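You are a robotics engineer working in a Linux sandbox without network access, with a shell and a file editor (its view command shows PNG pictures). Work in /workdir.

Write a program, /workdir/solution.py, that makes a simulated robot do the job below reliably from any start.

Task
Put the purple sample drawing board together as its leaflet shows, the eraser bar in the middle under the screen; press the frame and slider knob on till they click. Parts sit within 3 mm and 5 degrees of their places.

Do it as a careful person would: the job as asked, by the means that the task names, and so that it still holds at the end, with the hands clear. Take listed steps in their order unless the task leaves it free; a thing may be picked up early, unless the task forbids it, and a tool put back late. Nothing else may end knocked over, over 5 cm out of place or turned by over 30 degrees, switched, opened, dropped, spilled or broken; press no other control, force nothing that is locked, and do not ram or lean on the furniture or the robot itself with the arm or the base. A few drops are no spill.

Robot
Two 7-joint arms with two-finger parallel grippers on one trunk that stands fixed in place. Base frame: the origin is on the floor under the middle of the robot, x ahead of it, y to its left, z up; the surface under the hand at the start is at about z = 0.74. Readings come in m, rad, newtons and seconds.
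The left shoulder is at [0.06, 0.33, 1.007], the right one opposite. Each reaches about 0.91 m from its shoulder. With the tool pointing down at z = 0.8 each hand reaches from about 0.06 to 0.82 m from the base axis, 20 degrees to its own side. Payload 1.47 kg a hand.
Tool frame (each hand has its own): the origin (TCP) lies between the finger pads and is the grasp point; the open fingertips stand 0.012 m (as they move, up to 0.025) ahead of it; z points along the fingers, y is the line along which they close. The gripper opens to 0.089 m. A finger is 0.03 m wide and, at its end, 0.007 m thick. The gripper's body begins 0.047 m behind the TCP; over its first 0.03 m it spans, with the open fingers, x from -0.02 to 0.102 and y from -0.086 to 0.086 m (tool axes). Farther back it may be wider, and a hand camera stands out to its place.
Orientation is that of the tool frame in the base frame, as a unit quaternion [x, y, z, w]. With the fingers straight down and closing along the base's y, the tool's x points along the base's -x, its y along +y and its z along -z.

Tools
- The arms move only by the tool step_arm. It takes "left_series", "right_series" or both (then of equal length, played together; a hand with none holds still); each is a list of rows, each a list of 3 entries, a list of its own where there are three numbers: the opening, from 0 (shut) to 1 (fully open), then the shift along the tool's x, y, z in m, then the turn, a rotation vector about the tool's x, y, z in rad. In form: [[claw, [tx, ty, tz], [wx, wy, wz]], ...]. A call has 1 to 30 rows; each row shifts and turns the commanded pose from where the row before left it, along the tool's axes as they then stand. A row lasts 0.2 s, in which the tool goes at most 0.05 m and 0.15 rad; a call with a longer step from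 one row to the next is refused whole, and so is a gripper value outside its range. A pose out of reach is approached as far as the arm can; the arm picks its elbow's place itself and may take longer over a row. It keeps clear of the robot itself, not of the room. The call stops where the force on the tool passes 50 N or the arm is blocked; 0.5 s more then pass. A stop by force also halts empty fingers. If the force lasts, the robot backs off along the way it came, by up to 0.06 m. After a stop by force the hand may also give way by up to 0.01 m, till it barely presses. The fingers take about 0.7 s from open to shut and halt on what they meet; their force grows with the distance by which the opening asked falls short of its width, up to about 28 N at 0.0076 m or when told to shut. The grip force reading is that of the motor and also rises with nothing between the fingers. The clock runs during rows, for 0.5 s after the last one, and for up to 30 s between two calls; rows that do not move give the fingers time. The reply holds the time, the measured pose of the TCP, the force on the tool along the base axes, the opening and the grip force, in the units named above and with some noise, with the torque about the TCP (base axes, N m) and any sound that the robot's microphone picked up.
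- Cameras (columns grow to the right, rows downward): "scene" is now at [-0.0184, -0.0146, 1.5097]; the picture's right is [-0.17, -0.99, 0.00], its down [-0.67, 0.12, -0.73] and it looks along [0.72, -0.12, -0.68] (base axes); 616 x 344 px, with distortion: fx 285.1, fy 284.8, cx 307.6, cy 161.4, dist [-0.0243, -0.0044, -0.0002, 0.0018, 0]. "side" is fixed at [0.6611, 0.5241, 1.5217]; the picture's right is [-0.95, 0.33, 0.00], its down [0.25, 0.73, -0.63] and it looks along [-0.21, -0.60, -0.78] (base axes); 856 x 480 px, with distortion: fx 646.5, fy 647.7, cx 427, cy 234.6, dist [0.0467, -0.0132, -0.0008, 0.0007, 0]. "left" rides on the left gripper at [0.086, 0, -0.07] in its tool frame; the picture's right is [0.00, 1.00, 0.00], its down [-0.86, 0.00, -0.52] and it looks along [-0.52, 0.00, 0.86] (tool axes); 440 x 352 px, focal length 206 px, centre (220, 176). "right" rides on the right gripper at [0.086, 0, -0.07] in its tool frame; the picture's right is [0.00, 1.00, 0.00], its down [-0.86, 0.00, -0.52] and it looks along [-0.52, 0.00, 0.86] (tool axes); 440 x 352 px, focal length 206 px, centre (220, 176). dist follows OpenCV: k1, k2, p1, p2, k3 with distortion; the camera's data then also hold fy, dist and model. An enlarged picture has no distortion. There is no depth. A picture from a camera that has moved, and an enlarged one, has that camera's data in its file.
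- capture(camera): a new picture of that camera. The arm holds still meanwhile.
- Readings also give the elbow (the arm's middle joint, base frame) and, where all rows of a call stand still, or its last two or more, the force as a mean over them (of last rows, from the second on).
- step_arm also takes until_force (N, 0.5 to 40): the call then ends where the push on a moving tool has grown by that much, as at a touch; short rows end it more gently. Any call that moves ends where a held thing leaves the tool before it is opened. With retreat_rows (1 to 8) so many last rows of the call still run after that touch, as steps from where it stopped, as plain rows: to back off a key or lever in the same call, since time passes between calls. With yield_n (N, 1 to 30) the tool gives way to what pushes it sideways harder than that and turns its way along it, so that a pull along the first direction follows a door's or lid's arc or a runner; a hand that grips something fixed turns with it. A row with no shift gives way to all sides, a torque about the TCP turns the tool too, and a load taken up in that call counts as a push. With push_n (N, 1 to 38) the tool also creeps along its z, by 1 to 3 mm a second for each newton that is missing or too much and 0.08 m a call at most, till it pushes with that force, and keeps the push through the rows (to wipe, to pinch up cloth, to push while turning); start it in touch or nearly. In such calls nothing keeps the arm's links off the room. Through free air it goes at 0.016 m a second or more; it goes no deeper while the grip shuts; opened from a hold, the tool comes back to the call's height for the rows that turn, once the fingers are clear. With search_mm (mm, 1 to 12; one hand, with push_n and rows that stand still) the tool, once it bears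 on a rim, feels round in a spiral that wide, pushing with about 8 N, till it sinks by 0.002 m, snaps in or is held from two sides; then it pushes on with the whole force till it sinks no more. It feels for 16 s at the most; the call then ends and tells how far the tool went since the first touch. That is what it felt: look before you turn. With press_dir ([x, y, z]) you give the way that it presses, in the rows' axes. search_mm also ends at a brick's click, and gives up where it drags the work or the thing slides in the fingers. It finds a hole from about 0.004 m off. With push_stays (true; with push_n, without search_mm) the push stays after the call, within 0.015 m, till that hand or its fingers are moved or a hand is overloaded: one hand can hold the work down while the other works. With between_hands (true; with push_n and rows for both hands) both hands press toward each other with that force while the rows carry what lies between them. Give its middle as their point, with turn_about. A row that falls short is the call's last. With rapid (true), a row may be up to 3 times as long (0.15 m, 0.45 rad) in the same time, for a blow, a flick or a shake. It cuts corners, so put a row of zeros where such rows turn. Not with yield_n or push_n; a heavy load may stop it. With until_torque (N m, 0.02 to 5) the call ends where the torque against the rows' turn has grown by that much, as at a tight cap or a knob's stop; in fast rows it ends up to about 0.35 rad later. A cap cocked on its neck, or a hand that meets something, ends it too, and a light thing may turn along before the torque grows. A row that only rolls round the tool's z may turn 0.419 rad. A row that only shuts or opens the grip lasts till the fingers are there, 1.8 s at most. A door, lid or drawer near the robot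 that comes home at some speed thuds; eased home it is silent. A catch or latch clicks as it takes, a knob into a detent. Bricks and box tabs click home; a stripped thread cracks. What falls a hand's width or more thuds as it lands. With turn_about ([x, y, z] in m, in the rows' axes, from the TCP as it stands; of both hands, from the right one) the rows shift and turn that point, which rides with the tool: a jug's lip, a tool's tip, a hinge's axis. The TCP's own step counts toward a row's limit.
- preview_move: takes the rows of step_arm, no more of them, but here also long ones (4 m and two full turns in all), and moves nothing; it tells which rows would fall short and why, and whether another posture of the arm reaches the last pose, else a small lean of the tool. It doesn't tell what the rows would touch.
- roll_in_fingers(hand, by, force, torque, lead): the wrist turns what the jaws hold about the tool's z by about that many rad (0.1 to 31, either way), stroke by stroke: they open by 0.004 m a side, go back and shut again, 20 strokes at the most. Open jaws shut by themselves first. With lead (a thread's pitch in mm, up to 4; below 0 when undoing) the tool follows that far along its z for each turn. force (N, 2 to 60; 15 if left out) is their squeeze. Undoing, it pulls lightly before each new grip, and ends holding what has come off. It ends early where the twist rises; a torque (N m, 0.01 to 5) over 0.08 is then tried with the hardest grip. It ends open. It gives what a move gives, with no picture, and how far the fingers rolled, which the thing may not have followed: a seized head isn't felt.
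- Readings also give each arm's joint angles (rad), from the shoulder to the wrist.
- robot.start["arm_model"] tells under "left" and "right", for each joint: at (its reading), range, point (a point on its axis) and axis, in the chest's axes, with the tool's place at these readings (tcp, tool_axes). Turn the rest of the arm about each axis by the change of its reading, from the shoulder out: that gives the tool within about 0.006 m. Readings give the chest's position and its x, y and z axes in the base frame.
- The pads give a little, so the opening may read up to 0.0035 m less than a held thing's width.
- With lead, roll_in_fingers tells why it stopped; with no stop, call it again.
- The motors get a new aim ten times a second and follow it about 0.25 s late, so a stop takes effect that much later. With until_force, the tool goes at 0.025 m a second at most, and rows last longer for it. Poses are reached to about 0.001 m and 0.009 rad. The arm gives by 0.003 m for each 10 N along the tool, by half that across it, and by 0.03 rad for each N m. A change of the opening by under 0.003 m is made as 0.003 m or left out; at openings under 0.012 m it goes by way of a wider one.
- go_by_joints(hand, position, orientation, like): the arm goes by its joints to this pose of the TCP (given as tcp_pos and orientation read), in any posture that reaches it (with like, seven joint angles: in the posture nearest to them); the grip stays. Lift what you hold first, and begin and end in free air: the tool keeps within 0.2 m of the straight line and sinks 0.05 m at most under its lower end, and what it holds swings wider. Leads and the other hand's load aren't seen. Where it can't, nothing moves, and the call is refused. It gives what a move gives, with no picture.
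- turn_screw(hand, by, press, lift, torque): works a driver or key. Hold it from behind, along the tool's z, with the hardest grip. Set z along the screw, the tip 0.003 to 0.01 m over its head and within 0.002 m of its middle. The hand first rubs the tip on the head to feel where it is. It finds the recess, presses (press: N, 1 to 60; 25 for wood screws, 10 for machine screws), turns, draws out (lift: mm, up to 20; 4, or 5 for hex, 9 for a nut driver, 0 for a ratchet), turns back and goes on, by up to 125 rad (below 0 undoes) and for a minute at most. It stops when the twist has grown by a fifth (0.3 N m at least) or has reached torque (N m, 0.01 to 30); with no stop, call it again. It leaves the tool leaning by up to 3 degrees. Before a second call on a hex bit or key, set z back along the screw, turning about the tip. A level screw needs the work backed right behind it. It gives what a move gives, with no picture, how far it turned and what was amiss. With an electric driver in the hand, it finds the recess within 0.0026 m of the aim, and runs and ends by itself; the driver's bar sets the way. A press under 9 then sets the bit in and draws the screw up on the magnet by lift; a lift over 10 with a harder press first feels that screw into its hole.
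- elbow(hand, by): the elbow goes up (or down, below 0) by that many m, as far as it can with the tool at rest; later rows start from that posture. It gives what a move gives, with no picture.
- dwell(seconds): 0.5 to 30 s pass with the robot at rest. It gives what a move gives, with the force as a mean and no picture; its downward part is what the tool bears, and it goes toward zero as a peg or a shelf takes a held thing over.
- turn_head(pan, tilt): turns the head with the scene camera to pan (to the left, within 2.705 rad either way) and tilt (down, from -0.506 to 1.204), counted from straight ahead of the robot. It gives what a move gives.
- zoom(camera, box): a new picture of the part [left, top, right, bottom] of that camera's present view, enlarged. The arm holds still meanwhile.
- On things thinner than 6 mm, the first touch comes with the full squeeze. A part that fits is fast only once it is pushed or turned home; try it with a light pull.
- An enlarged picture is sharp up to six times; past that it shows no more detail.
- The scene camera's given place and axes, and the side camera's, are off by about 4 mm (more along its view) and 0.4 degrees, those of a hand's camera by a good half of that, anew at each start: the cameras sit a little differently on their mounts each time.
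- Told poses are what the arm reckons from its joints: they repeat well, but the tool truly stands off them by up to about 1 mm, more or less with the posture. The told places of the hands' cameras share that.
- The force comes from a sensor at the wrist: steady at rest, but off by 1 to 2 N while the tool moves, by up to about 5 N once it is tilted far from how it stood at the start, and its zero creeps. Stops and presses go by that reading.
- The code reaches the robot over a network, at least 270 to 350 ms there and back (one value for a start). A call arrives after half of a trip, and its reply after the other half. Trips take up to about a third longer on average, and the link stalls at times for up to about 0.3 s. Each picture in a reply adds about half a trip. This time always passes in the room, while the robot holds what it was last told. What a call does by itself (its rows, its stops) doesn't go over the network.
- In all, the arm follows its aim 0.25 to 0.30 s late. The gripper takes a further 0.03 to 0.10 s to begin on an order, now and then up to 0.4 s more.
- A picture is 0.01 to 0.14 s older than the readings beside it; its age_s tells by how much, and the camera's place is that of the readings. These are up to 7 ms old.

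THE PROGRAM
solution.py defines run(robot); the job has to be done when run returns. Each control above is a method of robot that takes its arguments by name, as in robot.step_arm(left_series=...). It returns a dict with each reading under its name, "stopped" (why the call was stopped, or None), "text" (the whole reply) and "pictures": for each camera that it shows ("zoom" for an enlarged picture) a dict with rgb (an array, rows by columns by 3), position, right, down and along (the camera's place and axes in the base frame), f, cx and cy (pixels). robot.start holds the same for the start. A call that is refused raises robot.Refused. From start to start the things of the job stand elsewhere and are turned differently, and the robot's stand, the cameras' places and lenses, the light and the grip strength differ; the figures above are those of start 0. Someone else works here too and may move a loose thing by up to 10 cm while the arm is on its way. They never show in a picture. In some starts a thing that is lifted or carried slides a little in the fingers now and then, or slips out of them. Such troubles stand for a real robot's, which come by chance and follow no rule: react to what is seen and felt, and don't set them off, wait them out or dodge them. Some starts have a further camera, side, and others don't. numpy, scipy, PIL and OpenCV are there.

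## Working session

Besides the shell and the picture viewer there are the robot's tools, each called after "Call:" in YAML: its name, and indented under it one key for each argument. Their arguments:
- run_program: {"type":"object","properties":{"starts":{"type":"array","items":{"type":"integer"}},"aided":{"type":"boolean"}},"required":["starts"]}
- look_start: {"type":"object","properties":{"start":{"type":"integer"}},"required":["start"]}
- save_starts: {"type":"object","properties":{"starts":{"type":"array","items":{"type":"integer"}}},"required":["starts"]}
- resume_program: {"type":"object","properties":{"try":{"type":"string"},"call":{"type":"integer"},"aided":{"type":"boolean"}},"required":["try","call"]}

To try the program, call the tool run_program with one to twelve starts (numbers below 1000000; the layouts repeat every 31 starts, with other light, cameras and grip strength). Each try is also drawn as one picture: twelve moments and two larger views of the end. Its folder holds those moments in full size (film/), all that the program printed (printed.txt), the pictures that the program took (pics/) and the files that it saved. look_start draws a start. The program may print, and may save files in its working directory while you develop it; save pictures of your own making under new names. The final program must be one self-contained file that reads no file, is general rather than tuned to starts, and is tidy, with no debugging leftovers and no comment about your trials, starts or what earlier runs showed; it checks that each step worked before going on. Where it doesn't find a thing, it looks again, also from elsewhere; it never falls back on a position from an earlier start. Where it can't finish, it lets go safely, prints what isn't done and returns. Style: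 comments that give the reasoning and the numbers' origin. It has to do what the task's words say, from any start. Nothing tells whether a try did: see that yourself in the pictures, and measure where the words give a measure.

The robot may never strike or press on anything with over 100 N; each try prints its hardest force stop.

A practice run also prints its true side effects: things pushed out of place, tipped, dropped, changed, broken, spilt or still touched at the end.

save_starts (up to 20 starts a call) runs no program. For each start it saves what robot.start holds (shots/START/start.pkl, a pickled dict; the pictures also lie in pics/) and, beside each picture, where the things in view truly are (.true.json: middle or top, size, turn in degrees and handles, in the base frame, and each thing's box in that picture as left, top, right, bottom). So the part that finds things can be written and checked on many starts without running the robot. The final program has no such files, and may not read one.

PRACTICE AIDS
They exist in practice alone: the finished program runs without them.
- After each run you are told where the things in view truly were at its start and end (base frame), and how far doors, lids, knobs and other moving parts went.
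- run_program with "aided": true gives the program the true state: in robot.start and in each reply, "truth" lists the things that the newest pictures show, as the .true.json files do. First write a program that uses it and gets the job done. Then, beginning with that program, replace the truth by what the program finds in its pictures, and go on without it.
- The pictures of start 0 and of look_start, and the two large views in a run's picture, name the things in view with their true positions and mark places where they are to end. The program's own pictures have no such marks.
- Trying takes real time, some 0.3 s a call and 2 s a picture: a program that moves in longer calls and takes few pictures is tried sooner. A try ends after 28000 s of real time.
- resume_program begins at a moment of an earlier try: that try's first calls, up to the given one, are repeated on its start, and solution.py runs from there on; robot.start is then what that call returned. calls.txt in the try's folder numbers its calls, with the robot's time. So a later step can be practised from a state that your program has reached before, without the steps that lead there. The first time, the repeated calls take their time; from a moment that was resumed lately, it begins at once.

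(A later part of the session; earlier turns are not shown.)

Call:
run_program:
  starts: [100,101,102,103,104,105,106,107,108,109,110,111]

```text
start 100: the program ran to its end; ended at 80 s after 50 calls; force stops 0; side effects: none; picture: runs/027_start100/film.png
truly, at the start (base frame, m): drawing board case middle [0.527, 0.036, 0.75], turned -169.0 degrees; eraser bar middle [0.379, 0.257, 0.752], turned 133.0 degrees; screen panel middle [0.605, 0.297, 0.76], turned -81.0 degrees; round shape stamp middle [0.714, -0.183, 0.751], turned 171.0 degrees; square shape stamp middle [0.731, 0.06, 0.751], turned 45.0 degrees; triangle shape stamp middle [0.726, -0.027, 0.751], turned 175.0 degrees; drawing stylus middle [0.446, 0.271, 0.761], turned -81.0 degrees; screen frame middle [0.576, -0.178, 0.748], turned -35.0 degrees; slider knob middle [0.755, -0.128, 0.747], turned -103.0 degrees; parts rest middle [0.536, 0.285, 0.75], turned -81.0 degrees; capital a sign letter middle [0.575, 0.445, 0.765], turned 170.0 degrees; capital h sign letter middle [0.66, 0.42, 0.765], turned -82.0 degrees; ring case middle [0.44, -0.445, 0.753], turned -80.0 degrees
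truly, at the end (base frame, m): drawing board case middle [0.527, 0.036, 0.75], turned -169.0 degrees; eraser bar middle [0.379, 0.257, 0.752], turned 133.0 degrees; screen panel middle [0.605, 0.297, 0.76], turned -81.0 degrees; round shape stamp middle [0.714, -0.183, 0.751], turned 171.0 degrees; square shape stamp middle [0.731, 0.06, 0.751], turned 45.0 degrees; triangle shape stamp middle [0.726, -0.027, 0.751], turned 175.0 degrees; drawing stylus middle [0.446, 0.271, 0.761], turned -81.0 degrees; screen frame middle [0.576, -0.178, 0.748], turned -35.0 degrees; slider knob middle [0.755, -0.128, 0.747], turned -103.0 degrees; pink birthday box left front ear middle [0.318, -0.553, 0.741], turned to -0.0 degrees (shut 90.0, open 0.0); pink birthday box left side middle [0.41, -0.553, 0.741], turned to -0.0 degrees (shut 90.0, open 0.0); pink birthday box front wall middle [0.318, -0.66, 0.741], turned to -0.0 degrees (shut 90.0, open 0.0); pink birthday box wall top middle [0.289, -0.66, 0.741], turned to -0.0 degrees (shut 90.0, open 0.0); pink birthday box inner wall middle [0.261, -0.66, 0.741], turned to -0.0 degrees (shut 90.0, open 0.0); pink birthday box middle [0.41, -0.66, 0.741], turned -90.0 degrees; ring case middle [0.44, -0.445, 0.753], turned -80.0 degrees
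truly, parts that move: pink birthday box left front ear turns from 90 (shut) to 0 (open) degrees: -0 at the start, -0 to -0 on the way, -0 at the end; pink birthday box left side turns from 90 (shut) to 0 (open) degrees: -0 at the start, -0 to -0 on the way, -0 at the end; pink birthday box front wall turns from 90 (shut) to 0 (open) degrees: -0 at the start, -0 to -0 on the way, -0 at the end; pink birthday box wall top turns from 90 (shut) to 0 (open) degrees: -0 at the start, -0 to -0 on the way, -0 at the end; pink birthday box inner wall turns from 90 (shut) to 0 (open) degrees: -0 at the start, -0 to -0 on the way, -0 at the end
eraser bar: the left hand can't look there
eraser bar: the left hand can't look there
eraser bar: the left hand can't look there
eraser bar: the left hand can't look there
eraser bar: the left hand can't look there
eraser bar: the left hand can't look there
Not done: eraser bar, screen, triangle stamp, square stamp, round stamp, frame, knob, stylus.

start 101: the program ran to its end; ended at 752 s after 460 calls; force stops 0; side effects: none; picture: runs/027_start101/film.png
truly, at the start (base frame, m): drawing board case middle [0.494, -0.039, 0.75], turned 13.0 degrees; eraser bar middle [0.622, 0.208, 0.763], turned -7.0 degrees; screen panel middle [0.722, 0.166, 0.76], turned -84.0 degrees; round shape stamp middle [0.748, 0.039, 0.751], turned -72.0 degrees; square shape stamp middle [0.732, -0.05, 0.751], turned -92.0 degrees; triangle shape stamp middle [0.454, 0.092, 0.751], turned -161.0 degrees; drawing stylus middle [0.562, 0.151, 0.761], turned -84.0 degrees; screen frame middle [0.69, -0.295, 0.748], turned 23.0 degrees; slider knob middle [0.712, -0.099, 0.747], turned 130.0 degrees; capital a sign letter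 middle [0.575, 0.395, 0.765], turned 170.0 degrees; parts rest middle [0.653, 0.16, 0.75], turned -84.0 degrees; capital h sign letter middle [0.66, 0.37, 0.765], turned -82.0 degrees; capital h sign letter middle [0.56, 0.48, 0.765], turned -78.0 degrees; capital b sign letter middle [0.645, 0.445, 0.765], turned -110.0 degrees; ring case middle [0.44, -0.495, 0.753], turned -80.0 degrees; capital p sign letter middle [0.73, 0.435, 0.765], turned -165.0 degrees
truly, at the end (base frame, m): drawing board case middle [0.491, -0.039, 0.75], turned 13.0 degrees; eraser bar middle [0.493, -0.052, 0.757], turned 13.0 degrees; screen panel middle [0.49, -0.031, 0.756], turned 13.0 degrees; round shape stamp middle [0.406, -0.095, 0.764], turned -60.0 degrees; square shape stamp middle [0.398, -0.062, 0.764], turned -77.0 degrees; triangle shape stamp middle [0.388, -0.031, 0.764], turned 133.0 degrees; drawing stylus middle [0.586, -0.018, 0.76], turned 103.0 degrees; screen frame middle [0.49, -0.031, 0.761], turned 13.0 degrees; slider knob middle [0.502, -0.09, 0.769], turned -142.0 degrees; pink birthday box left front ear middle [0.318, -0.603, 0.741], turned to -0.0 degrees (shut 90.0, open 0.0); pink birthday box left side middle [0.411, -0.603, 0.741], turned to -0.0 degrees (shut 90.0, open 0.0); ring case middle [0.44, -0.495, 0.753], turned -80.0 degrees; pink birthday box front wall middle [0.318, -0.71, 0.741], turned to -0.0 degrees (shut 90.0, open 0.0); pink birthday box wall top middle [0.289, -0.71, 0.741], turned to -0.0 degrees (shut 90.0, open 0.0); pink birthday box inner wall middle [0.261, -0.71, 0.741], turned to -0.0 degrees (shut 90.0, open 0.0); pink birthday box middle [0.411, -0.71, 0.741], turned -90.0 degrees
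truly, parts that move: pink birthday box left front ear turns from 90 (shut) to 0 (open) degrees: -0 at the start, -0 to -0 on the way, -0 at the end; pink birthday box left side turns from 90 (shut) to 0 (open) degrees: -0 at the start, -0 to -0 on the way, -0 at the end; pink birthday box front wall turns from 90 (shut) to 0 (open) degrees: -0 at the start, -0 to -0 on the way, -0 at the end; pink birthday box wall top turns from 90 (shut) to 0 (open) degrees: -0 at the start, -0 to -0 on the way, -0 at the end; pink birthday box inner wall turns from 90 (shut) to 0 (open) degrees: -0 at the start, -0 to -0 on the way, -0 at the end; pink birthday box left back ear turns from 90 (shut) to 0 (open) degrees: 0 at the start, 0 to 0 on the way, 0 at the end; pink birthday box left lid wing turns from 90 (shut) to 0 (open) degrees: 0 at the start, 0 to 0 on the way, 0 at the end
eraser bar: it is no longer where it was
The drawing board is put together.

start 102: the program ran to its end; ended at 714 s after 461 calls; force stops 0; side effects: none; picture: runs/027_start102/film.png
truly, at the start (base frame, m): drawing board case middle [0.523, -0.064, 0.75], turned 175.0 degrees; eraser bar middle [0.565, 0.249, 0.767], turned 171.0 degrees; screen panel middle [0.676, 0.197, 0.76], turned -97.0 degrees; round shape stamp middle [0.617, -0.18, 0.751], turned -10.0 degrees; square shape stamp middle [0.643, 0.084, 0.751], turned -157.0 degrees; triangle shape stamp middle [0.708, -0.068, 0.751], turned -24.0 degrees; drawing stylus middle [0.515, 0.216, 0.761], turned -97.0 degrees; screen frame middle [0.581, -0.337, 0.748], turned -60.0 degrees; slider knob middle [0.738, -0.135, 0.747], turned -145.0 degrees; parts rest middle [0.606, 0.205, 0.75], turned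 -97.0 degrees; capital a sign letter middle [0.575, 0.345, 0.765], turned 170.0 degrees; capital h sign letter middle [0.66, 0.32, 0.765], turned -82.0 degrees; capital h sign letter middle [0.56, 0.43, 0.765], turned -78.0 degrees; capital b sign letter middle [0.645, 0.395, 0.765], turned -110.0 degrees
truly, at the end (base frame, m): drawing board case middle [0.524, -0.065, 0.75], turned 175.0 degrees; eraser bar middle [0.526, -0.052, 0.757], turned 176.0 degrees; screen panel middle [0.524, -0.073, 0.756], turned -5.0 degrees; round shape stamp middle [0.623, -0.037, 0.764], turned -104.0 degrees; square shape stamp middle [0.62, -0.072, 0.764], turned 175.0 degrees; triangle shape stamp middle [0.62, -0.104, 0.764], turned -65.0 degrees; drawing stylus middle [0.429, -0.056, 0.76], turned -95.0 degrees; screen frame middle [0.524, -0.073, 0.761], turned -5.0 degrees; slider knob middle [0.528, -0.013, 0.769], turned -75.0 degrees; ring case middle [0.44, -0.545, 0.753], turned -80.0 degrees; pink birthday box left front ear middle [0.318, -0.653, 0.741], turned to -0.0 degrees (shut 90.0, open 0.0); pink birthday box left side middle [0.411, -0.653, 0.741], turned to -0.0 degrees (shut 90.0, open 0.0); pink birthday box left back ear middle [0.502, -0.653, 0.741], turned to 0.0 degrees (shut 90.0, open 0.0); pink birthday box front wall middle [0.318, -0.76, 0.741], turned to -0.0 degrees (shut 90.0, open 0.0); pink birthday box wall top middle [0.289, -0.76, 0.741], turned to -0.0 degrees (shut 90.0, open 0.0); capital r sign letter middle [0.55, 0.62, 0.765], turned -30.0 degrees
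truly, parts that move: pink birthday box left front ear turns from 90 (shut) to 0 (open) degrees: -0 at the start, -0 to -0 on the way, -0 at the end; pink birthday box left side turns from 90 (shut) to 0 (open) degrees: -0 at the start, -0 to -0 on the way, -0 at the end; pink birthday box left back ear turns from 90 (shut) to 0 (open) degrees: 0 at the start, 0 to 0 on the way, 0 at the end; pink birthday box front wall turns from 90 (shut) to 0 (open) degrees: -0 at the start, -0 to -0 on the way, -0 at the end; pink birthday box wall top turns from 90 (shut) to 0 (open) degrees: -0 at the start, -0 to -0 on the way, -0 at the end; pink birthday box inner wall turns from 90 (shut) to 0 (open) degrees: -0 at the start, -0 to -0 on the way, -0 at the end; pink birthday box left lid wing turns from 90 (shut) to 0 (open) degrees: 0 at the start, 0 to 0 on the way, 0 at the end
The drawing board is put together.

start 103: the program ran to its end; ended at 829 s after 543 calls; force stops 0; side effects: none; picture: runs/027_start103/film.png
truly, at the start (base frame, m): drawing board case middle [0.589, -0.064, 0.75], turned -90.0 degrees; eraser bar middle [0.638, 0.144, 0.768], turned -13.0 degrees; screen panel middle [0.699, 0.149, 0.76], turned -98.0 degrees; round shape stamp middle [0.694, -0.041, 0.751], turned -117.0 degrees; square shape stamp middle [0.487, -0.078, 0.751], turned -94.0 degrees; triangle shape stamp middle [0.745, 0.005, 0.751], turned 142.0 degrees; drawing stylus middle [0.539, 0.171, 0.761], turned -98.0 degrees; screen frame middle [0.643, -0.323, 0.748], turned -56.0 degrees; slider knob middle [0.711, -0.127, 0.747], turned 1.0 degrees; capital a sign letter middle [0.575, 0.295, 0.765], turned 170.0 degrees; parts rest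 middle [0.63, 0.159, 0.75], turned -98.0 degrees; capital h sign letter middle [0.56, 0.38, 0.765], turned -78.0 degrees; capital h sign letter middle [0.66, 0.27, 0.765], turned -82.0 degrees; capital b sign letter middle [0.645, 0.345, 0.765], turned -110.0 degrees; capital t sign letter middle [0.555, 0.47, 0.765], turned -125.0 degrees; capital p sign letter middle [0.73, 0.335, 0.765], turned -165.0 degrees
truly, at the end (base frame, m): drawing board case middle [0.589, -0.063, 0.75], turned -90.0 degrees; eraser bar middle [0.575, -0.063, 0.757], turned -90.0 degrees; screen panel middle [0.596, -0.062, 0.756], turned -90.0 degrees; round shape stamp middle [0.552, 0.033, 0.764], turned -134.0 degrees; square shape stamp middle [0.587, 0.033, 0.764], turned -90.0 degrees; triangle shape stamp middle [0.619, 0.031, 0.764], turned 150.0 degrees; drawing stylus middle [0.588, -0.158, 0.76], turned -1.0 degrees; screen frame middle [0.597, -0.063, 0.761], turned 90.0 degrees; slider knob middle [0.536, -0.063, 0.769], turned -14.0 degrees; ring case middle [0.44, -0.595, 0.753], turned -80.0 degrees; pink birthday box left front ear middle [0.318, -0.703, 0.741], turned to -0.0 degrees (shut 90.0, open 0.0); pink birthday box left side middle [0.411, -0.703, 0.741], turned to -0.0 degrees (shut 90.0, open 0.0); capital r sign letter middle [0.55, 0.57, 0.765], turned -30.0 degrees; capital t sign letter middle [0.555, 0.47, 0.765], turned -125.0 degrees; pink birthday box left back ear middle [0.502, -0.703, 0.741], turned to 0.0 degrees (shut 90.0, open 0.0); capital y sign letter middle [0.555, 0.67, 0.765], turned 10.0 degrees
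truly, parts that move: pink birthday box left front ear turns from 90 (shut) to 0 (open) degrees: -0 at the start, -0 to -0 on the way, -0 at the end; pink birthday box left side turns from 90 (shut) to 0 (open) degrees: -0 at the start, -0 to -0 on the way, -0 at the end; pink birthday box left back ear turns from 90 (shut) to 0 (open) degrees: 0 at the start, 0 to 0 on the way, 0 at the end; pink birthday box front wall turns from 90 (shut) to 0 (open) degrees: -0 at the start, -0 to -0 on the way, -0 at the end; pink birthday box wall top turns from 90 (shut) to 0 (open) degrees: -0 at the start, -0 to -0 on the way, -0 at the end; pink birthday box left lid wing turns from 90 (shut) to 0 (open) degrees: 0 at the start, 0 to 0 on the way, 0 at the end
eraser bar: stopped in row 8 (left hand): the held thing left the tool; the commanded pose is now the measured one
screen: stopped in row 7 (left hand): the held thing left the tool; the commanded pose is now the measured one
The drawing board is put together.

start 104: the program ran to its end; ended at 699 s after 430 calls; force stops 0; side effects: none; picture: runs/027_start104/film.png
truly, at the start (base frame, m): drawing board case middle [0.529, -0.016, 0.75], turned 164.0 degrees; eraser bar middle [0.483, 0.168, 0.752], turned -28.0 degrees; screen panel middle [0.728, 0.258, 0.76], turned -88.0 degrees; round shape stamp middle [0.75, -0.048, 0.751], turned -58.0 degrees; square shape stamp middle [0.695, 0.101, 0.751], turned -86.0 degrees; triangle shape stamp middle [0.745, 0.077, 0.751], turned -149.0 degrees; drawing stylus middle [0.567, 0.251, 0.761], turned -88.0 degrees; screen frame middle [0.618, -0.334, 0.748], turned 89.0 degrees; slider knob middle [0.679, -0.222, 0.747], turned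 159.0 degrees; capital a sign letter middle [0.575, 0.395, 0.765], turned 170.0 degrees; capital h sign letter middle [0.56, 0.48, 0.765], turned -78.0 degrees; parts rest middle [0.658, 0.255, 0.75], turned -88.0 degrees; capital h sign letter middle [0.66, 0.37, 0.765], turned -82.0 degrees; capital b sign letter middle [0.645, 0.445, 0.765], turned -110.0 degrees
truly, at the end (base frame, m): drawing board case middle [0.532, -0.018, 0.75], turned 165.0 degrees; eraser bar middle [0.535, -0.006, 0.757], turned 165.0 degrees; screen panel middle [0.53, -0.026, 0.756], turned -16.0 degrees; round shape stamp middle [0.634, -0.009, 0.764], turned -93.0 degrees; square shape stamp middle [0.625, -0.043, 0.764], turned 165.0 degrees; triangle shape stamp middle [0.615, -0.079, 0.764], turned 164.0 degrees; drawing stylus middle [0.44, 0.009, 0.76], turned -106.0 degrees; screen frame middle [0.53, -0.026, 0.761], turned -15.0 degrees; slider knob middle [0.546, 0.032, 0.769], turned 158.0 degrees; pink birthday box left front ear middle [0.318, -0.603, 0.741], turned to -0.0 degrees (shut 90.0, open 0.0); pink birthday box left side middle [0.41, -0.603, 0.741], turned to -0.0 degrees (shut 90.0, open 0.0); ring case middle [0.44, -0.495, 0.753], turned -80.0 degrees; pink birthday box front wall middle [0.318, -0.71, 0.741], turned to -0.0 degrees (shut 90.0, open 0.0); pink birthday box wall top middle [0.289, -0.71, 0.741], turned to -0.0 degrees (shut 90.0, open 0.0); pink birthday box inner wall middle [0.261, -0.71, 0.741], turned to -0.0 degrees (shut 90.0, open 0.0); pink birthday box middle [0.41, -0.71, 0.741], turned -90.0 degrees
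truly, parts that move: pink birthday box left front ear turns from 90 (shut) to 0 (open) degrees: -0 at the start, -0 to -0 on the way, -0 at the end; pink birthday box left side turns from 90 (shut) to 0 (open) degrees: -0 at the start, -0 to -0 on the way, -0 at the end; pink birthday box front wall turns from 90 (shut) to 0 (open) degrees: -0 at the start, -0 to -0 on the way, -0 at the end; pink birthday box wall top turns from 90 (shut) to 0 (open) degrees: -0 at the start, -0 to -0 on the way, -0 at the end; pink birthday box inner wall turns from 90 (shut) to 0 (open) degrees: -0 at the start, -0 to -0 on the way, -0 at the end; pink birthday box left lid wing turns from 90 (shut) to 0 (open) degrees: 0 at the start, 0 to 0 on the way, 0 at the end; pink birthday box left back ear turns from 90 (shut) to 0 (open) degrees: 0 at the start, 0 to 0 on the way, 0 at the end
The drawing board is put together.

start 105: the program ran to its end; ended at 857 s after 535 calls; force stops 0; side effects: none; picture: runs/027_start105/film.png
truly, at the start (base frame, m): drawing board case middle [0.578, -0.106, 0.75], turned 39.0 degrees; eraser bar middle [0.642, 0.151, 0.768], turned -5.0 degrees; screen panel middle [0.754, 0.12, 0.76], turned -95.0 degrees; round shape stamp middle [0.742, -0.274, 0.751], turned -170.0 degrees; square shape stamp middle [0.523, 0.055, 0.751], turned 113.0 degrees; triangle shape stamp middle [0.74, -0.324, 0.751], turned -122.0 degrees; drawing stylus middle [0.594, 0.134, 0.761], turned -95.0 degrees; screen frame middle [0.589, -0.317, 0.748], turned 9.0 degrees; slider knob middle [0.811, -0.272, 0.747], turned 136.0 degrees; capital a sign letter middle [0.625, 0.295, 0.765], turned 170.0 degrees; pink birthday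 box left front ear middle [0.368, -0.703, 0.741], turned to -0.0 degrees (shut 90.0, open 0.0); ring case middle [0.49, -0.595, 0.753], turned -80.0 degrees; capital h sign letter middle [0.61, 0.38, 0.765], turned -78.0 degrees; pink birthday box left side middle [0.461, -0.703, 0.741], turned to -0.0 degrees (shut 90.0, open 0.0); parts rest middle [0.684, 0.126, 0.75], turned -95.0 degrees; capital h sign letter middle [0.71, 0.27, 0.765], turned -82.0 degrees
truly, at the end (base frame, m): drawing board case middle [0.581, -0.104, 0.75], turned 40.0 degrees; eraser bar middle [0.589, -0.114, 0.757], turned 39.0 degrees; screen panel middle [0.576, -0.098, 0.756], turned 40.0 degrees; round shape stamp middle [0.529, -0.193, 0.764], turned -131.0 degrees; square shape stamp middle [0.508, -0.166, 0.764], turned 130.0 degrees; triangle shape stamp middle [0.489, -0.139, 0.764], turned -80.0 degrees; drawing stylus middle [0.655, -0.044, 0.761], turned 129.0 degrees; screen frame middle [0.576, -0.098, 0.761], turned 40.0 degrees; slider knob middle [0.613, -0.144, 0.769], turned 55.0 degrees; ring case middle [0.49, -0.595, 0.753], turned -80.0 degrees; pink birthday box left front ear middle [0.368, -0.703, 0.741], turned to -0.0 degrees (shut 90.0, open 0.0); pink birthday box left side middle [0.461, -0.703, 0.741], turned to -0.0 degrees (shut 90.0, open 0.0); pink birthday box wall top middle [0.339, -0.81, 0.741], turned to -0.0 degrees (shut 90.0, open 0.0); pink birthday box inner wall middle [0.311, -0.81, 0.741], turned to -0.0 degrees (shut 90.0, open 0.0); capital r sign letter middle [0.6, 0.57, 0.765], turned -30.0 degrees; pink birthday box front wall middle [0.368, -0.81, 0.741], turned to -0.0 degrees (shut 90.0, open 0.0)
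truly, parts that move: pink birthday box left front ear turns from 90 (shut) to 0 (open) degrees: -0 at the start, -0 to -0 on the way, -0 at the end; pink birthday box left side turns from 90 (shut) to 0 (open) degrees: -0 at the start, -0 to -0 on the way, -0 at the end; pink birthday box wall top turns from 90 (shut) to 0 (open) degrees: -0 at the start, -0 to -0 on the way, -0 at the end; pink birthday box front wall turns from 90 (shut) to 0 (open) degrees: -0 at the start, -0 to -0 on the way, -0 at the end; pink birthday box inner wall turns from 90 (shut) to 0 (open) degrees: -0 at the start, -0 to -0 on the way, -0 at the end; pink birthday box left back ear turns from 90 (shut) to 0 (open) degrees: 0 at the start, 0 to 0 on the way, 0 at the end; pink birthday box left lid wing turns from 90 (shut) to 0 (open) degrees: 0 at the start, 0 to 0 on the way, 0 at the end
eraser bar: stopped in row 1 (left hand): the held thing left the tool; the commanded pose is now the measured one
stylus: the fingers met something on the way down
The drawing board is put together.

start 106: the program ran to its end; ended at 787 s after 484 calls; force stops 0; side effects: none; picture: runs/027_start106/film.png
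truly, at the start (base frame, m): drawing board case middle [0.508, -0.01, 0.75], turned 149.0 degrees; eraser bar middle [0.613, 0.177, 0.766], turned 162.0 degrees; screen panel middle [0.693, 0.222, 0.76], turned -88.0 degrees; round shape stamp middle [0.681, -0.066, 0.751], turned -35.0 degrees; square shape stamp middle [0.71, 0.117, 0.751], turned 137.0 degrees; triangle shape stamp middle [0.49, 0.328, 0.751], turned -27.0 degrees; drawing stylus middle [0.531, 0.217, 0.761], turned -88.0 degrees; screen frame middle [0.564, -0.308, 0.748], turned 79.0 degrees; slider knob middle [0.642, -0.184, 0.747], turned 143.0 degrees; ring case middle [0.44, -0.495, 0.753], turned -80.0 degrees; parts rest middle [0.623, 0.22, 0.75], turned -88.0 degrees; capital a sign letter middle [0.575, 0.395, 0.765], turned 170.0 degrees; capital h sign letter middle [0.66, 0.37, 0.765], turned -82.0 degrees; capital h sign letter middle [0.56, 0.48, 0.765], turned -78.0 degrees; capital b sign letter middle [0.645, 0.445, 0.765], turned -110.0 degrees; drawing board leaflet middle [0.889, 0.01, 0.873], turned -90.0 degrees
truly, at the end (base frame, m): drawing board case middle [0.508, -0.011, 0.75], turned 149.0 degrees; eraser bar middle [0.514, 0.0, 0.757], turned 149.0 degrees; screen panel middle [0.504, -0.018, 0.756], turned -31.0 degrees; round shape stamp middle [0.609, -0.029, 0.764], turned -142.0 degrees; square shape stamp middle [0.591, -0.06, 0.764], turned 59.0 degrees; triangle shape stamp middle [0.572, -0.085, 0.764], turned 29.0 degrees; drawing stylus middle [0.427, 0.039, 0.76], turned -121.0 degrees; screen frame middle [0.504, -0.018, 0.761], turned -31.0 degrees; slider knob middle [0.534, 0.033, 0.769], turned 130.0 degrees; pink birthday box left front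 ear middle [0.318, -0.603, 0.741], turned to -0.0 degrees (shut 90.0, open 0.0); pink birthday box left side middle [0.411, -0.603, 0.741], turned to -0.0 degrees (shut 90.0, open 0.0); ring case middle [0.44, -0.495, 0.753], turned -80.0 degrees; pink birthday box front wall middle [0.318, -0.71, 0.741], turned to -0.0 degrees (shut 90.0, open 0.0); pink birthday box wall top middle [0.289, -0.71, 0.741], turned to -0.0 degrees (shut 90.0, open 0.0); pink birthday box inner wall middle [0.261, -0.71, 0.741], turned to -0.0 degrees (shut 90.0, open 0.0); pink birthday box middle [0.411, -0.71, 0.741], turned -90.0 degrees
truly, parts that move: pink birthday box left front ear turns from 90 (shut) to 0 (open) degrees: -0 at the start, -0 to -0 on the way, -0 at the end; pink birthday box left side turns from 90 (shut) to 0 (open) degrees: -0 at the start, -0 to -0 on the way, -0 at the end; pink birthday box front wall turns from 90 (shut) to 0 (open) degrees: -0 at the start, -0 to -0 on the way, -0 at the end; pink birthday box wall top turns from 90 (shut) to 0 (open) degrees: -0 at the start, -0 to -0 on the way, -0 at the end; pink birthday box inner wall turns from 90 (shut) to 0 (open) degrees: -0 at the start, -0 to -0 on the way, -0 at the end; pink birthday box left back ear turns from 90 (shut) to 0 (open) degrees: 0 at the start, 0 to 0 on the way, 0 at the end; pink birthday box left lid wing turns from 90 (shut) to 0 (open) degrees: 0 at the start, 0 to 0 on the way, 0 at the end
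eraser bar: it is not where it seemed to be
eraser bar: it is not where it seemed to be
The drawing board is put together.

start 107: the program ran to its end; ended at 931 s after 574 calls; force stops 0; side effects: none; picture: runs/027_start107/film.png
truly, at the start (base frame, m): drawing board case middle [0.536, -0.062, 0.75], turned 83.0 degrees; eraser bar middle [0.426, 0.243, 0.752], turned 138.0 degrees; screen panel middle [0.652, 0.195, 0.76], turned -90.0 degrees; round shape stamp middle [0.744, -0.225, 0.751], turned 129.0 degrees; square shape stamp middle [0.701, 0.026, 0.751], turned -25.0 degrees; triangle shape stamp middle [0.696, -0.02, 0.751], turned -49.0 degrees; drawing stylus middle [0.491, 0.195, 0.761], turned -90.0 degrees; screen frame middle [0.711, -0.37, 0.748], turned -104.0 degrees; slider knob middle [0.654, -0.075, 0.747], turned -72.0 degrees; capital a sign letter middle [0.575, 0.345, 0.765], turned 170.0 degrees; capital h sign letter middle [0.66, 0.32, 0.765], turned -82.0 degrees; capital b sign letter middle [0.645, 0.395, 0.765], turned -110.0 degrees; parts rest middle [0.582, 0.195, 0.75], turned -90.0 degrees; capital h sign letter middle [0.56, 0.43, 0.765], turned -78.0 degrees; capital p sign letter middle [0.73, 0.385, 0.765], turned -165.0 degrees; capital t sign letter middle [0.555, 0.52, 0.765], turned -125.0 degrees
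truly, at the end (base frame, m): drawing board case middle [0.535, -0.062, 0.75], turned 83.0 degrees; eraser bar middle [0.547, -0.064, 0.757], turned 82.0 degrees; screen panel middle [0.527, -0.061, 0.756], turned -97.0 degrees; round shape stamp middle [0.559, -0.162, 0.764], turned 107.0 degrees; square shape stamp middle [0.524, -0.157, 0.764], turned -97.0 degrees; triangle shape stamp middle [0.492, -0.15, 0.764], turned -37.0 degrees; drawing stylus middle [0.547, 0.033, 0.76], turned 173.0 degrees; screen frame middle [0.527, -0.061, 0.761], turned -97.0 degrees; slider knob middle [0.586, -0.069, 0.769], turned 84.0 degrees; ring case middle [0.44, -0.545, 0.753], turned -80.0 degrees; pink birthday box left front ear middle [0.318, -0.653, 0.741], turned to -0.0 degrees (shut 90.0, open 0.0); pink birthday box left side middle [0.411, -0.653, 0.741], turned to -0.0 degrees (shut 90.0, open 0.0); pink birthday box left back ear middle [0.502, -0.653, 0.741], turned to 0.0 degrees (shut 90.0, open 0.0); pink birthday box front wall middle [0.318, -0.76, 0.741], turned to -0.0 degrees (shut 90.0, open 0.0); pink birthday box wall top middle [0.289, -0.76, 0.741], turned to -0.0 degrees (shut 90.0, open 0.0); capital r sign letter middle [0.55, 0.62, 0.765], turned -30.0 degrees
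truly, parts that move: pink birthday box left front ear turns from 90 (shut) to 0 (open) degrees: -0 at the start, -0 to -0 on the way, -0 at the end; pink birthday box left side turns from 90 (shut) to 0 (open) degrees: -0 at the start, -0 to -0 on the way, -0 at the end; pink birthday box left back ear turns from 90 (shut) to 0 (open) degrees: 0 at the start, 0 to 0 on the way, 0 at the end; pink birthday box front wall turns from 90 (shut) to 0 (open) degrees: -0 at the start, -0 to -0 on the way, -0 at the end; pink birthday box wall top turns from 90 (shut) to 0 (open) degrees: -0 at the start, -0 to -0 on the way, -0 at the end; pink birthday box inner wall turns from 90 (shut) to 0 (open) degrees: -0 at the start, -0 to -0 on the way, -0 at the end; pink birthday box left lid wing turns from 90 (shut) to 0 (open) degrees: 0 at the start, 0 to 0 on the way, 0 at the end
eraser bar: no grip reaches it
knob: it is not in the fingers as it was
stylus: no grip reaches it
stylus: no grip reaches it
The drawing board is put together.

start 108: the program ran to its end; ended at 712 s after 458 calls; force stops 0; side effects: none; picture: runs/027_start108/film.png
truly, at the start (base frame, m): drawing board case middle [0.607, 0.01, 0.75], turned -90.0 degrees; eraser bar middle [0.601, 0.251, 0.768], turned -4.0 degrees; screen panel middle [0.659, 0.251, 0.76], turned -91.0 degrees; round shape stamp middle [0.729, -0.043, 0.751], turned -44.0 degrees; square shape stamp middle [0.723, 0.16, 0.751], turned 104.0 degrees; triangle shape stamp middle [0.757, 0.049, 0.751], turned 58.0 degrees; drawing stylus middle [0.498, 0.252, 0.761], turned -91.0 degrees; screen frame middle [0.545, -0.224, 0.748], turned 99.0 degrees; slider knob middle [0.486, 0.0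, 0.747], turned -70.0 degrees; parts rest middle [0.589, 0.251, 0.75], turned -91.0 degrees; capital a sign letter middle [0.575, 0.395, 0.765], turned 170.0 degrees; capital h sign letter middle [0.66, 0.37, 0.765], turned -82.0 degrees; capital h sign letter middle [0.56, 0.48, 0.765], turned -78.0 degrees; capital b sign letter middle [0.645, 0.445, 0.765], turned -110.0 degrees; capital t sign letter middle [0.555, 0.57, 0.765], turned -125.0 degrees
truly, at the end (base frame, m): drawing board case middle [0.607, 0.013, 0.75], turned -90.0 degrees; eraser bar middle [0.594, 0.012, 0.757], turned -90.0 degrees; screen panel middle [0.615, 0.013, 0.756], turned -90.0 degrees; round shape stamp middle [0.571, 0.108, 0.764], turned -63.0 degrees; square shape stamp middle [0.607, 0.109, 0.764], turned 90.0 degrees; triangle shape stamp middle [0.638, 0.112, 0.764], turned 30.0 degrees; drawing stylus middle [0.605, -0.083, 0.76], turned 0.0 degrees; screen frame middle [0.615, 0.013, 0.761], turned 90.0 degrees; slider knob middle [0.555, 0.013, 0.769], turned -160.0 degrees; pink birthday box left front ear middle [0.318, -0.603, 0.741], turned to -0.0 degrees (shut 90.0, open 0.0); pink birthday box left side middle [0.41, -0.603, 0.741], turned to -0.0 degrees (shut 90.0, open 0.0); ring case middle [0.44, -0.495, 0.753], turned -80.0 degrees; pink birthday box front wall middle [0.318, -0.71, 0.741], turned to -0.0 degrees (shut 90.0, open 0.0); pink birthday box wall top middle [0.289, -0.71, 0.741], turned to -0.0 degrees (shut 90.0, open 0.0); pink birthday box inner wall middle [0.261, -0.71, 0.741], turned to -0.0 degrees (shut 90.0, open 0.0); pink birthday box middle [0.41, -0.71, 0.741], turned -90.0 degrees
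truly, parts that move: pink birthday box left front ear turns from 90 (shut) to 0 (open) degrees: -0 at the start, -0 to -0 on the way, -0 at the end; pink birthday box left side turns from 90 (shut) to 0 (open) degrees: -0 at the start, -0 to -0 on the way, -0 at the end; pink birthday box front wall turns from 90 (shut) to 0 (open) degrees: -0 at the start, -0 to -0 on the way, -0 at the end; pink birthday box wall top turns from 90 (shut) to 0 (open) degrees: -0 at the start, -0 to -0 on the way, -0 at the end; pink birthday box inner wall turns from 90 (shut) to 0 (open) degrees: -0 at the start, -0 to -0 on the way, -0 at the end; pink birthday box left back ear turns from 90 (shut) to 0 (open) degrees: 0 at the start, 0 to 0 on the way, 0 at the end
round stamp: it is no longer where it was
stylus: no grip reaches it
The drawing board is put together.

start 109: the program ran to its end; ended at 703 s after 466 calls; force stops 0; side effects: none; picture: runs/027_start109/film.png
truly, at the start (base frame, m): drawing board case middle [0.607, -0.04, 0.75], turned -90.0 degrees; eraser bar middle [0.459, 0.165, 0.752], turned 35.0 degrees; screen panel middle [0.722, 0.17, 0.76], turned -100.0 degrees; round shape stamp middle [0.74, -0.09, 0.751], turned 11.0 degrees; square shape stamp middle [0.73, -0.18, 0.751], turned -178.0 degrees; triangle shape stamp middle [0.62, -0.19, 0.751], turned 40.0 degrees; drawing stylus middle [0.563, 0.199, 0.761], turned -100.0 degrees; screen frame middle [0.566, -0.31, 0.748], turned 136.0 degrees; slider knob middle [0.717, 0.032, 0.747], turned -180.0 degrees; capital a sign letter middle [0.575, 0.345, 0.765], turned 170.0 degrees; capital h sign letter middle [0.56, 0.43, 0.765], turned -78.0 degrees;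 capital h sign letter middle [0.66, 0.32, 0.765], turned -82.0 degrees; capital b sign letter middle [0.645, 0.395, 0.765], turned -110.0 degrees; parts rest middle [0.653, 0.183, 0.75], turned -100.0 degrees; capital t sign letter middle [0.555, 0.52, 0.765], turned -125.0 degrees; capital p sign letter middle [0.73, 0.385, 0.765], turned -165.0 degrees
truly, at the end (base frame, m): drawing board case middle [0.605, -0.04, 0.75], turned -90.0 degrees; eraser bar middle [0.592, -0.04, 0.757], turned -90.0 degrees; screen panel middle [0.613, -0.04, 0.756], turned -90.0 degrees; round shape stamp middle [0.569, 0.056, 0.764], turned -5.0 degrees; square shape stamp middle [0.604, 0.056, 0.764], turned 180.0 degrees; triangle shape stamp middle [0.636, 0.059, 0.764], turned 30.0 degrees; drawing stylus middle [0.604, -0.136, 0.76], turned 0.0 degrees; screen frame middle [0.613, -0.04, 0.761], turned -90.0 degrees; slider knob middle [0.553, -0.04, 0.769], turned -150.0 degrees; ring case middle [0.44, -0.545, 0.753], turned -80.0 degrees; pink birthday box left front ear middle [0.318, -0.653, 0.741], turned to -0.0 degrees (shut 90.0, open 0.0); pink birthday box left side middle [0.411, -0.653, 0.741], turned to -0.0 degrees (shut 90.0, open 0.0); pink birthday box left back ear middle [0.502, -0.653, 0.741], turned to 0.0 degrees (shut 90.0, open 0.0); pink birthday box front wall middle [0.318, -0.76, 0.741], turned to -0.0 degrees (shut 90.0, open 0.0); pink birthday box wall top middle [0.289, -0.76, 0.741], turned to -0.0 degrees (shut 90.0, open 0.0); capital r sign letter middle [0.55, 0.62, 0.765], turned -30.0 degrees
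truly, parts that move: pink birthday box left side turns from 90 (shut) to 0 (open) degrees: -0 at the start, -0 to -0 on the way, -0 at the end; pink birthday box left back ear turns from 90 (shut) to 0 (open) degrees: 0 at the start, 0 to 0 on the way, 0 at the end; pink birthday box left front ear turns from 90 (shut) to 0 (open) degrees: -0 at the start, -0 to -0 on the way, -0 at the end; pink birthday box front wall turns from 90 (shut) to 0 (open) degrees: -0 at the start, -0 to -0 on the way, -0 at the end; pink birthday box wall top turns from 90 (shut) to 0 (open) degrees: -0 at the start, -0 to -0 on the way, -0 at the end; pink birthday box left lid wing turns from 90 (shut) to 0 (open) degrees: 0 at the start, 0 to 0 on the way, 0 at the end; pink birthday box inner wall turns from 90 (shut) to 0 (open) degrees: -0 at the start, -0 to -0 on the way, -0 at the end
The drawing board is put together.

start 110: the program ran to its end; ended at 673 s after 441 calls; force stops 0; side effects: none; picture: runs/027_start110/film.png
truly, at the start (base frame, m): drawing board case middle [0.471, -0.009, 0.75], turned 174.0 degrees; eraser bar middle [0.588, 0.275, 0.752], turned -75.0 degrees; screen panel middle [0.72, 0.18, 0.76], turned -90.0 degrees; round shape stamp middle [0.594, -0.162, 0.751], turned 159.0 degrees; square shape stamp middle [0.44, 0.103, 0.751], turned -10.0 degrees; triangle shape stamp middle [0.679, 0.003, 0.751], turned 96.0 degrees; drawing stylus middle [0.559, 0.18, 0.761], turned -90.0 degrees; screen frame middle [0.618, -0.249, 0.748], turned 171.0 degrees; slider knob middle [0.667, -0.132, 0.747], turned -71.0 degrees; capital a sign letter middle [0.575, 0.345, 0.765], turned 170.0 degrees; capital h sign letter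 middle [0.56, 0.43, 0.765], turned -78.0 degrees; capital h sign letter middle [0.66, 0.32, 0.765], turned -82.0 degrees; capital b sign letter middle [0.645, 0.395, 0.765], turned -110.0 degrees; parts rest middle [0.65, 0.18, 0.75], turned -90.0 degrees; capital t sign letter middle [0.555, 0.52, 0.765], turned -125.0 degrees; capital p sign letter middle [0.73, 0.385, 0.765], turned -165.0 degrees
truly, at the end (base frame, m): drawing board case middle [0.475, -0.008, 0.75], turned 175.0 degrees; eraser bar middle [0.476, 0.005, 0.757], turned 175.0 degrees; screen panel middle [0.474, -0.016, 0.756], turned -5.0 degrees; round shape stamp middle [0.574, 0.019, 0.764], turned 79.0 degrees; square shape stamp middle [0.57, -0.016, 0.764], turned 85.0 degrees; triangle shape stamp middle [0.564, -0.047, 0.764], turned 55.0 degrees; drawing stylus middle [0.379, 0.002, 0.76], turned -95.0 degrees; screen frame middle [0.474, -0.016, 0.761], turned 175.0 degrees; slider knob middle [0.479, 0.044, 0.769], turned -74.0 degrees; ring case middle [0.44, -0.545, 0.753], turned -80.0 degrees; pink birthday box left front ear middle [0.318, -0.653, 0.741], turned to -0.0 degrees (shut 90.0, open 0.0); pink birthday box left side middle [0.411, -0.653, 0.741], turned to -0.0 degrees (shut 90.0, open 0.0); pink birthday box left back ear middle [0.502, -0.653, 0.741], turned to 0.0 degrees (shut 90.0, open 0.0); pink birthday box front wall middle [0.318, -0.76, 0.741], turned to -0.0 degrees (shut 90.0, open 0.0); capital r sign letter middle [0.55, 0.62, 0.765], turned -30.0 degrees; pink birthday box wall top middle [0.289, -0.76, 0.741], turned to -0.0 degrees (shut 90.0, open 0.0)
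truly, parts that move: pink birthday box left front ear turns from 90 (shut) to 0 (open) degrees: -0 at the start, -0 to -0 on the way, -0 at the end; pink birthday box left side turns from 90 (shut) to 0 (open) degrees: -0 at the start, -0 to -0 on the way, -0 at the end; pink birthday box left back ear turns from 90 (shut) to 0 (open) degrees: 0 at the start, 0 to 0 on the way, 0 at the end; pink birthday box front wall turns from 90 (shut) to 0 (open) degrees: -0 at the start, -0 to -0 on the way, -0 at the end; pink birthday box wall top turns from 90 (shut) to 0 (open) degrees: -0 at the start, -0 to -0 on the way, -0 at the end; pink birthday box inner wall turns from 90 (shut) to 0 (open) degrees: -0 at the start, -0 to -0 on the way, -0 at the end; pink birthday box left lid wing turns from 90 (shut) to 0 (open) degrees: 0 at the start, 0 to 0 on the way, 0 at the end
The drawing board is put together.

start 111: the program ran to its end; ended at 678 s after 415 calls; force stops 0; side effects: none; picture: runs/027_start111/film.png
truly, at the start (base frame, m): drawing board case middle [0.552, 0.066, 0.75], turned -5.0 degrees; eraser bar middle [0.637, 0.39, 0.768], turned 157.0 degrees; screen panel middle [0.719, 0.358, 0.76], turned -89.0 degrees; round shape stamp middle [0.824, 0.369, 0.751], turned 140.0 degrees; square shape stamp middle [0.501, 0.242, 0.751], turned -34.0 degrees; triangle shape stamp middle [0.74, 0.04, 0.751], turned -23.0 degrees; drawing stylus middle [0.557, 0.354, 0.761], turned -89.0 degrees; screen frame middle [0.599, -0.167, 0.748], turned 132.0 degrees; slider knob middle [0.692, 0.217, 0.747], turned -39.0 degrees; capital a sign letter middle [0.575, 0.495, 0.765], turned 170.0 degrees; capital h sign letter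 middle [0.56, 0.58, 0.765], turned -78.0 degrees; capital h sign letter middle [0.66, 0.47, 0.765], turned -82.0 degrees; capital b sign letter middle [0.645, 0.545, 0.765], turned -110.0 degrees; parts rest middle [0.649, 0.356, 0.75], turned -89.0 degrees; capital t sign letter middle [0.555, 0.67, 0.765], turned -125.0 degrees; capital p sign letter middle [0.73, 0.535, 0.765], turned -165.0 degrees
truly, at the end (base frame, m): drawing board case middle [0.548, 0.065, 0.75], turned -5.0 degrees; eraser bar middle [0.546, 0.053, 0.757], turned -6.0 degrees; screen panel middle [0.549, 0.073, 0.756], turned -5.0 degrees; round shape stamp middle [0.449, 0.038, 0.764], turned 135.0 degrees; square shape stamp middle [0.453, 0.073, 0.764], turned -95.0 degrees; triangle shape stamp middle [0.456, 0.11, 0.764], turned -5.0 degrees; drawing stylus middle [0.644, 0.056, 0.76], turned 85.0 degrees; screen frame middle [0.549, 0.073, 0.761], turned 175.0 degrees; slider knob middle [0.542, 0.014, 0.769], turned -57.0 degrees; pink birthday box front wall middle [0.318, -0.61, 0.741], turned to -0.0 degrees (shut 90.0, open 0.0); pink birthday box left front ear middle [0.318, -0.503, 0.741], turned to -0.0 degrees (shut 90.0, open 0.0); pink birthday box wall top middle [0.289, -0.61, 0.741], turned to -0.0 degrees (shut 90.0, open 0.0); pink birthday box inner wall middle [0.261, -0.61, 0.741], turned to -0.0 degrees (shut 90.0, open 0.0); pink birthday box middle [0.411, -0.61, 0.741], turned -90.0 degrees; pink birthday box left side middle [0.41, -0.503, 0.741], turned to -0.0 degrees (shut 90.0, open 0.0); pink birthday box right front ear middle [0.318, -0.717, 0.741], turned to -0.0 degrees (shut 90.0, open 0.0)
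truly, parts that move: pink birthday box front wall turns from 90 (shut) to 0 (open) degrees: -0 at the start, -0 to -0 on the way, -0 at the end; pink birthday box left front ear turns from 90 (shut) to 0 (open) degrees: -0 at the start, -0 to -0 on the way, -0 at the end; pink birthday box wall top turns from 90 (shut) to 0 (open) degrees: -0 at the start, -0 to -0 on the way, -0 at the end; pink birthday box inner wall turns from 90 (shut) to 0 (open) degrees: -0 at the start, -0 to -0 on the way, -0 at the end; pink birthday box left side turns from 90 (shut) to 0 (open) degrees: -0 at the start, -0 to -0 on the way, -0 at the end; pink birthday box right front ear turns from 90 (shut) to 0 (open) degrees: -0 at the start, -0 to -0 on the way, -0 at the end; pink birthday box left back ear turns from 90 (shut) to 0 (open) degrees: 0 at the start, 0 to 0 on the way, 0 at the end; pink birthday box left lid wing turns from 90 (shut) to 0 (open) degrees: 0 at the start, 0 to 0 on the way, 0 at the end
The drawing board is put together.
```

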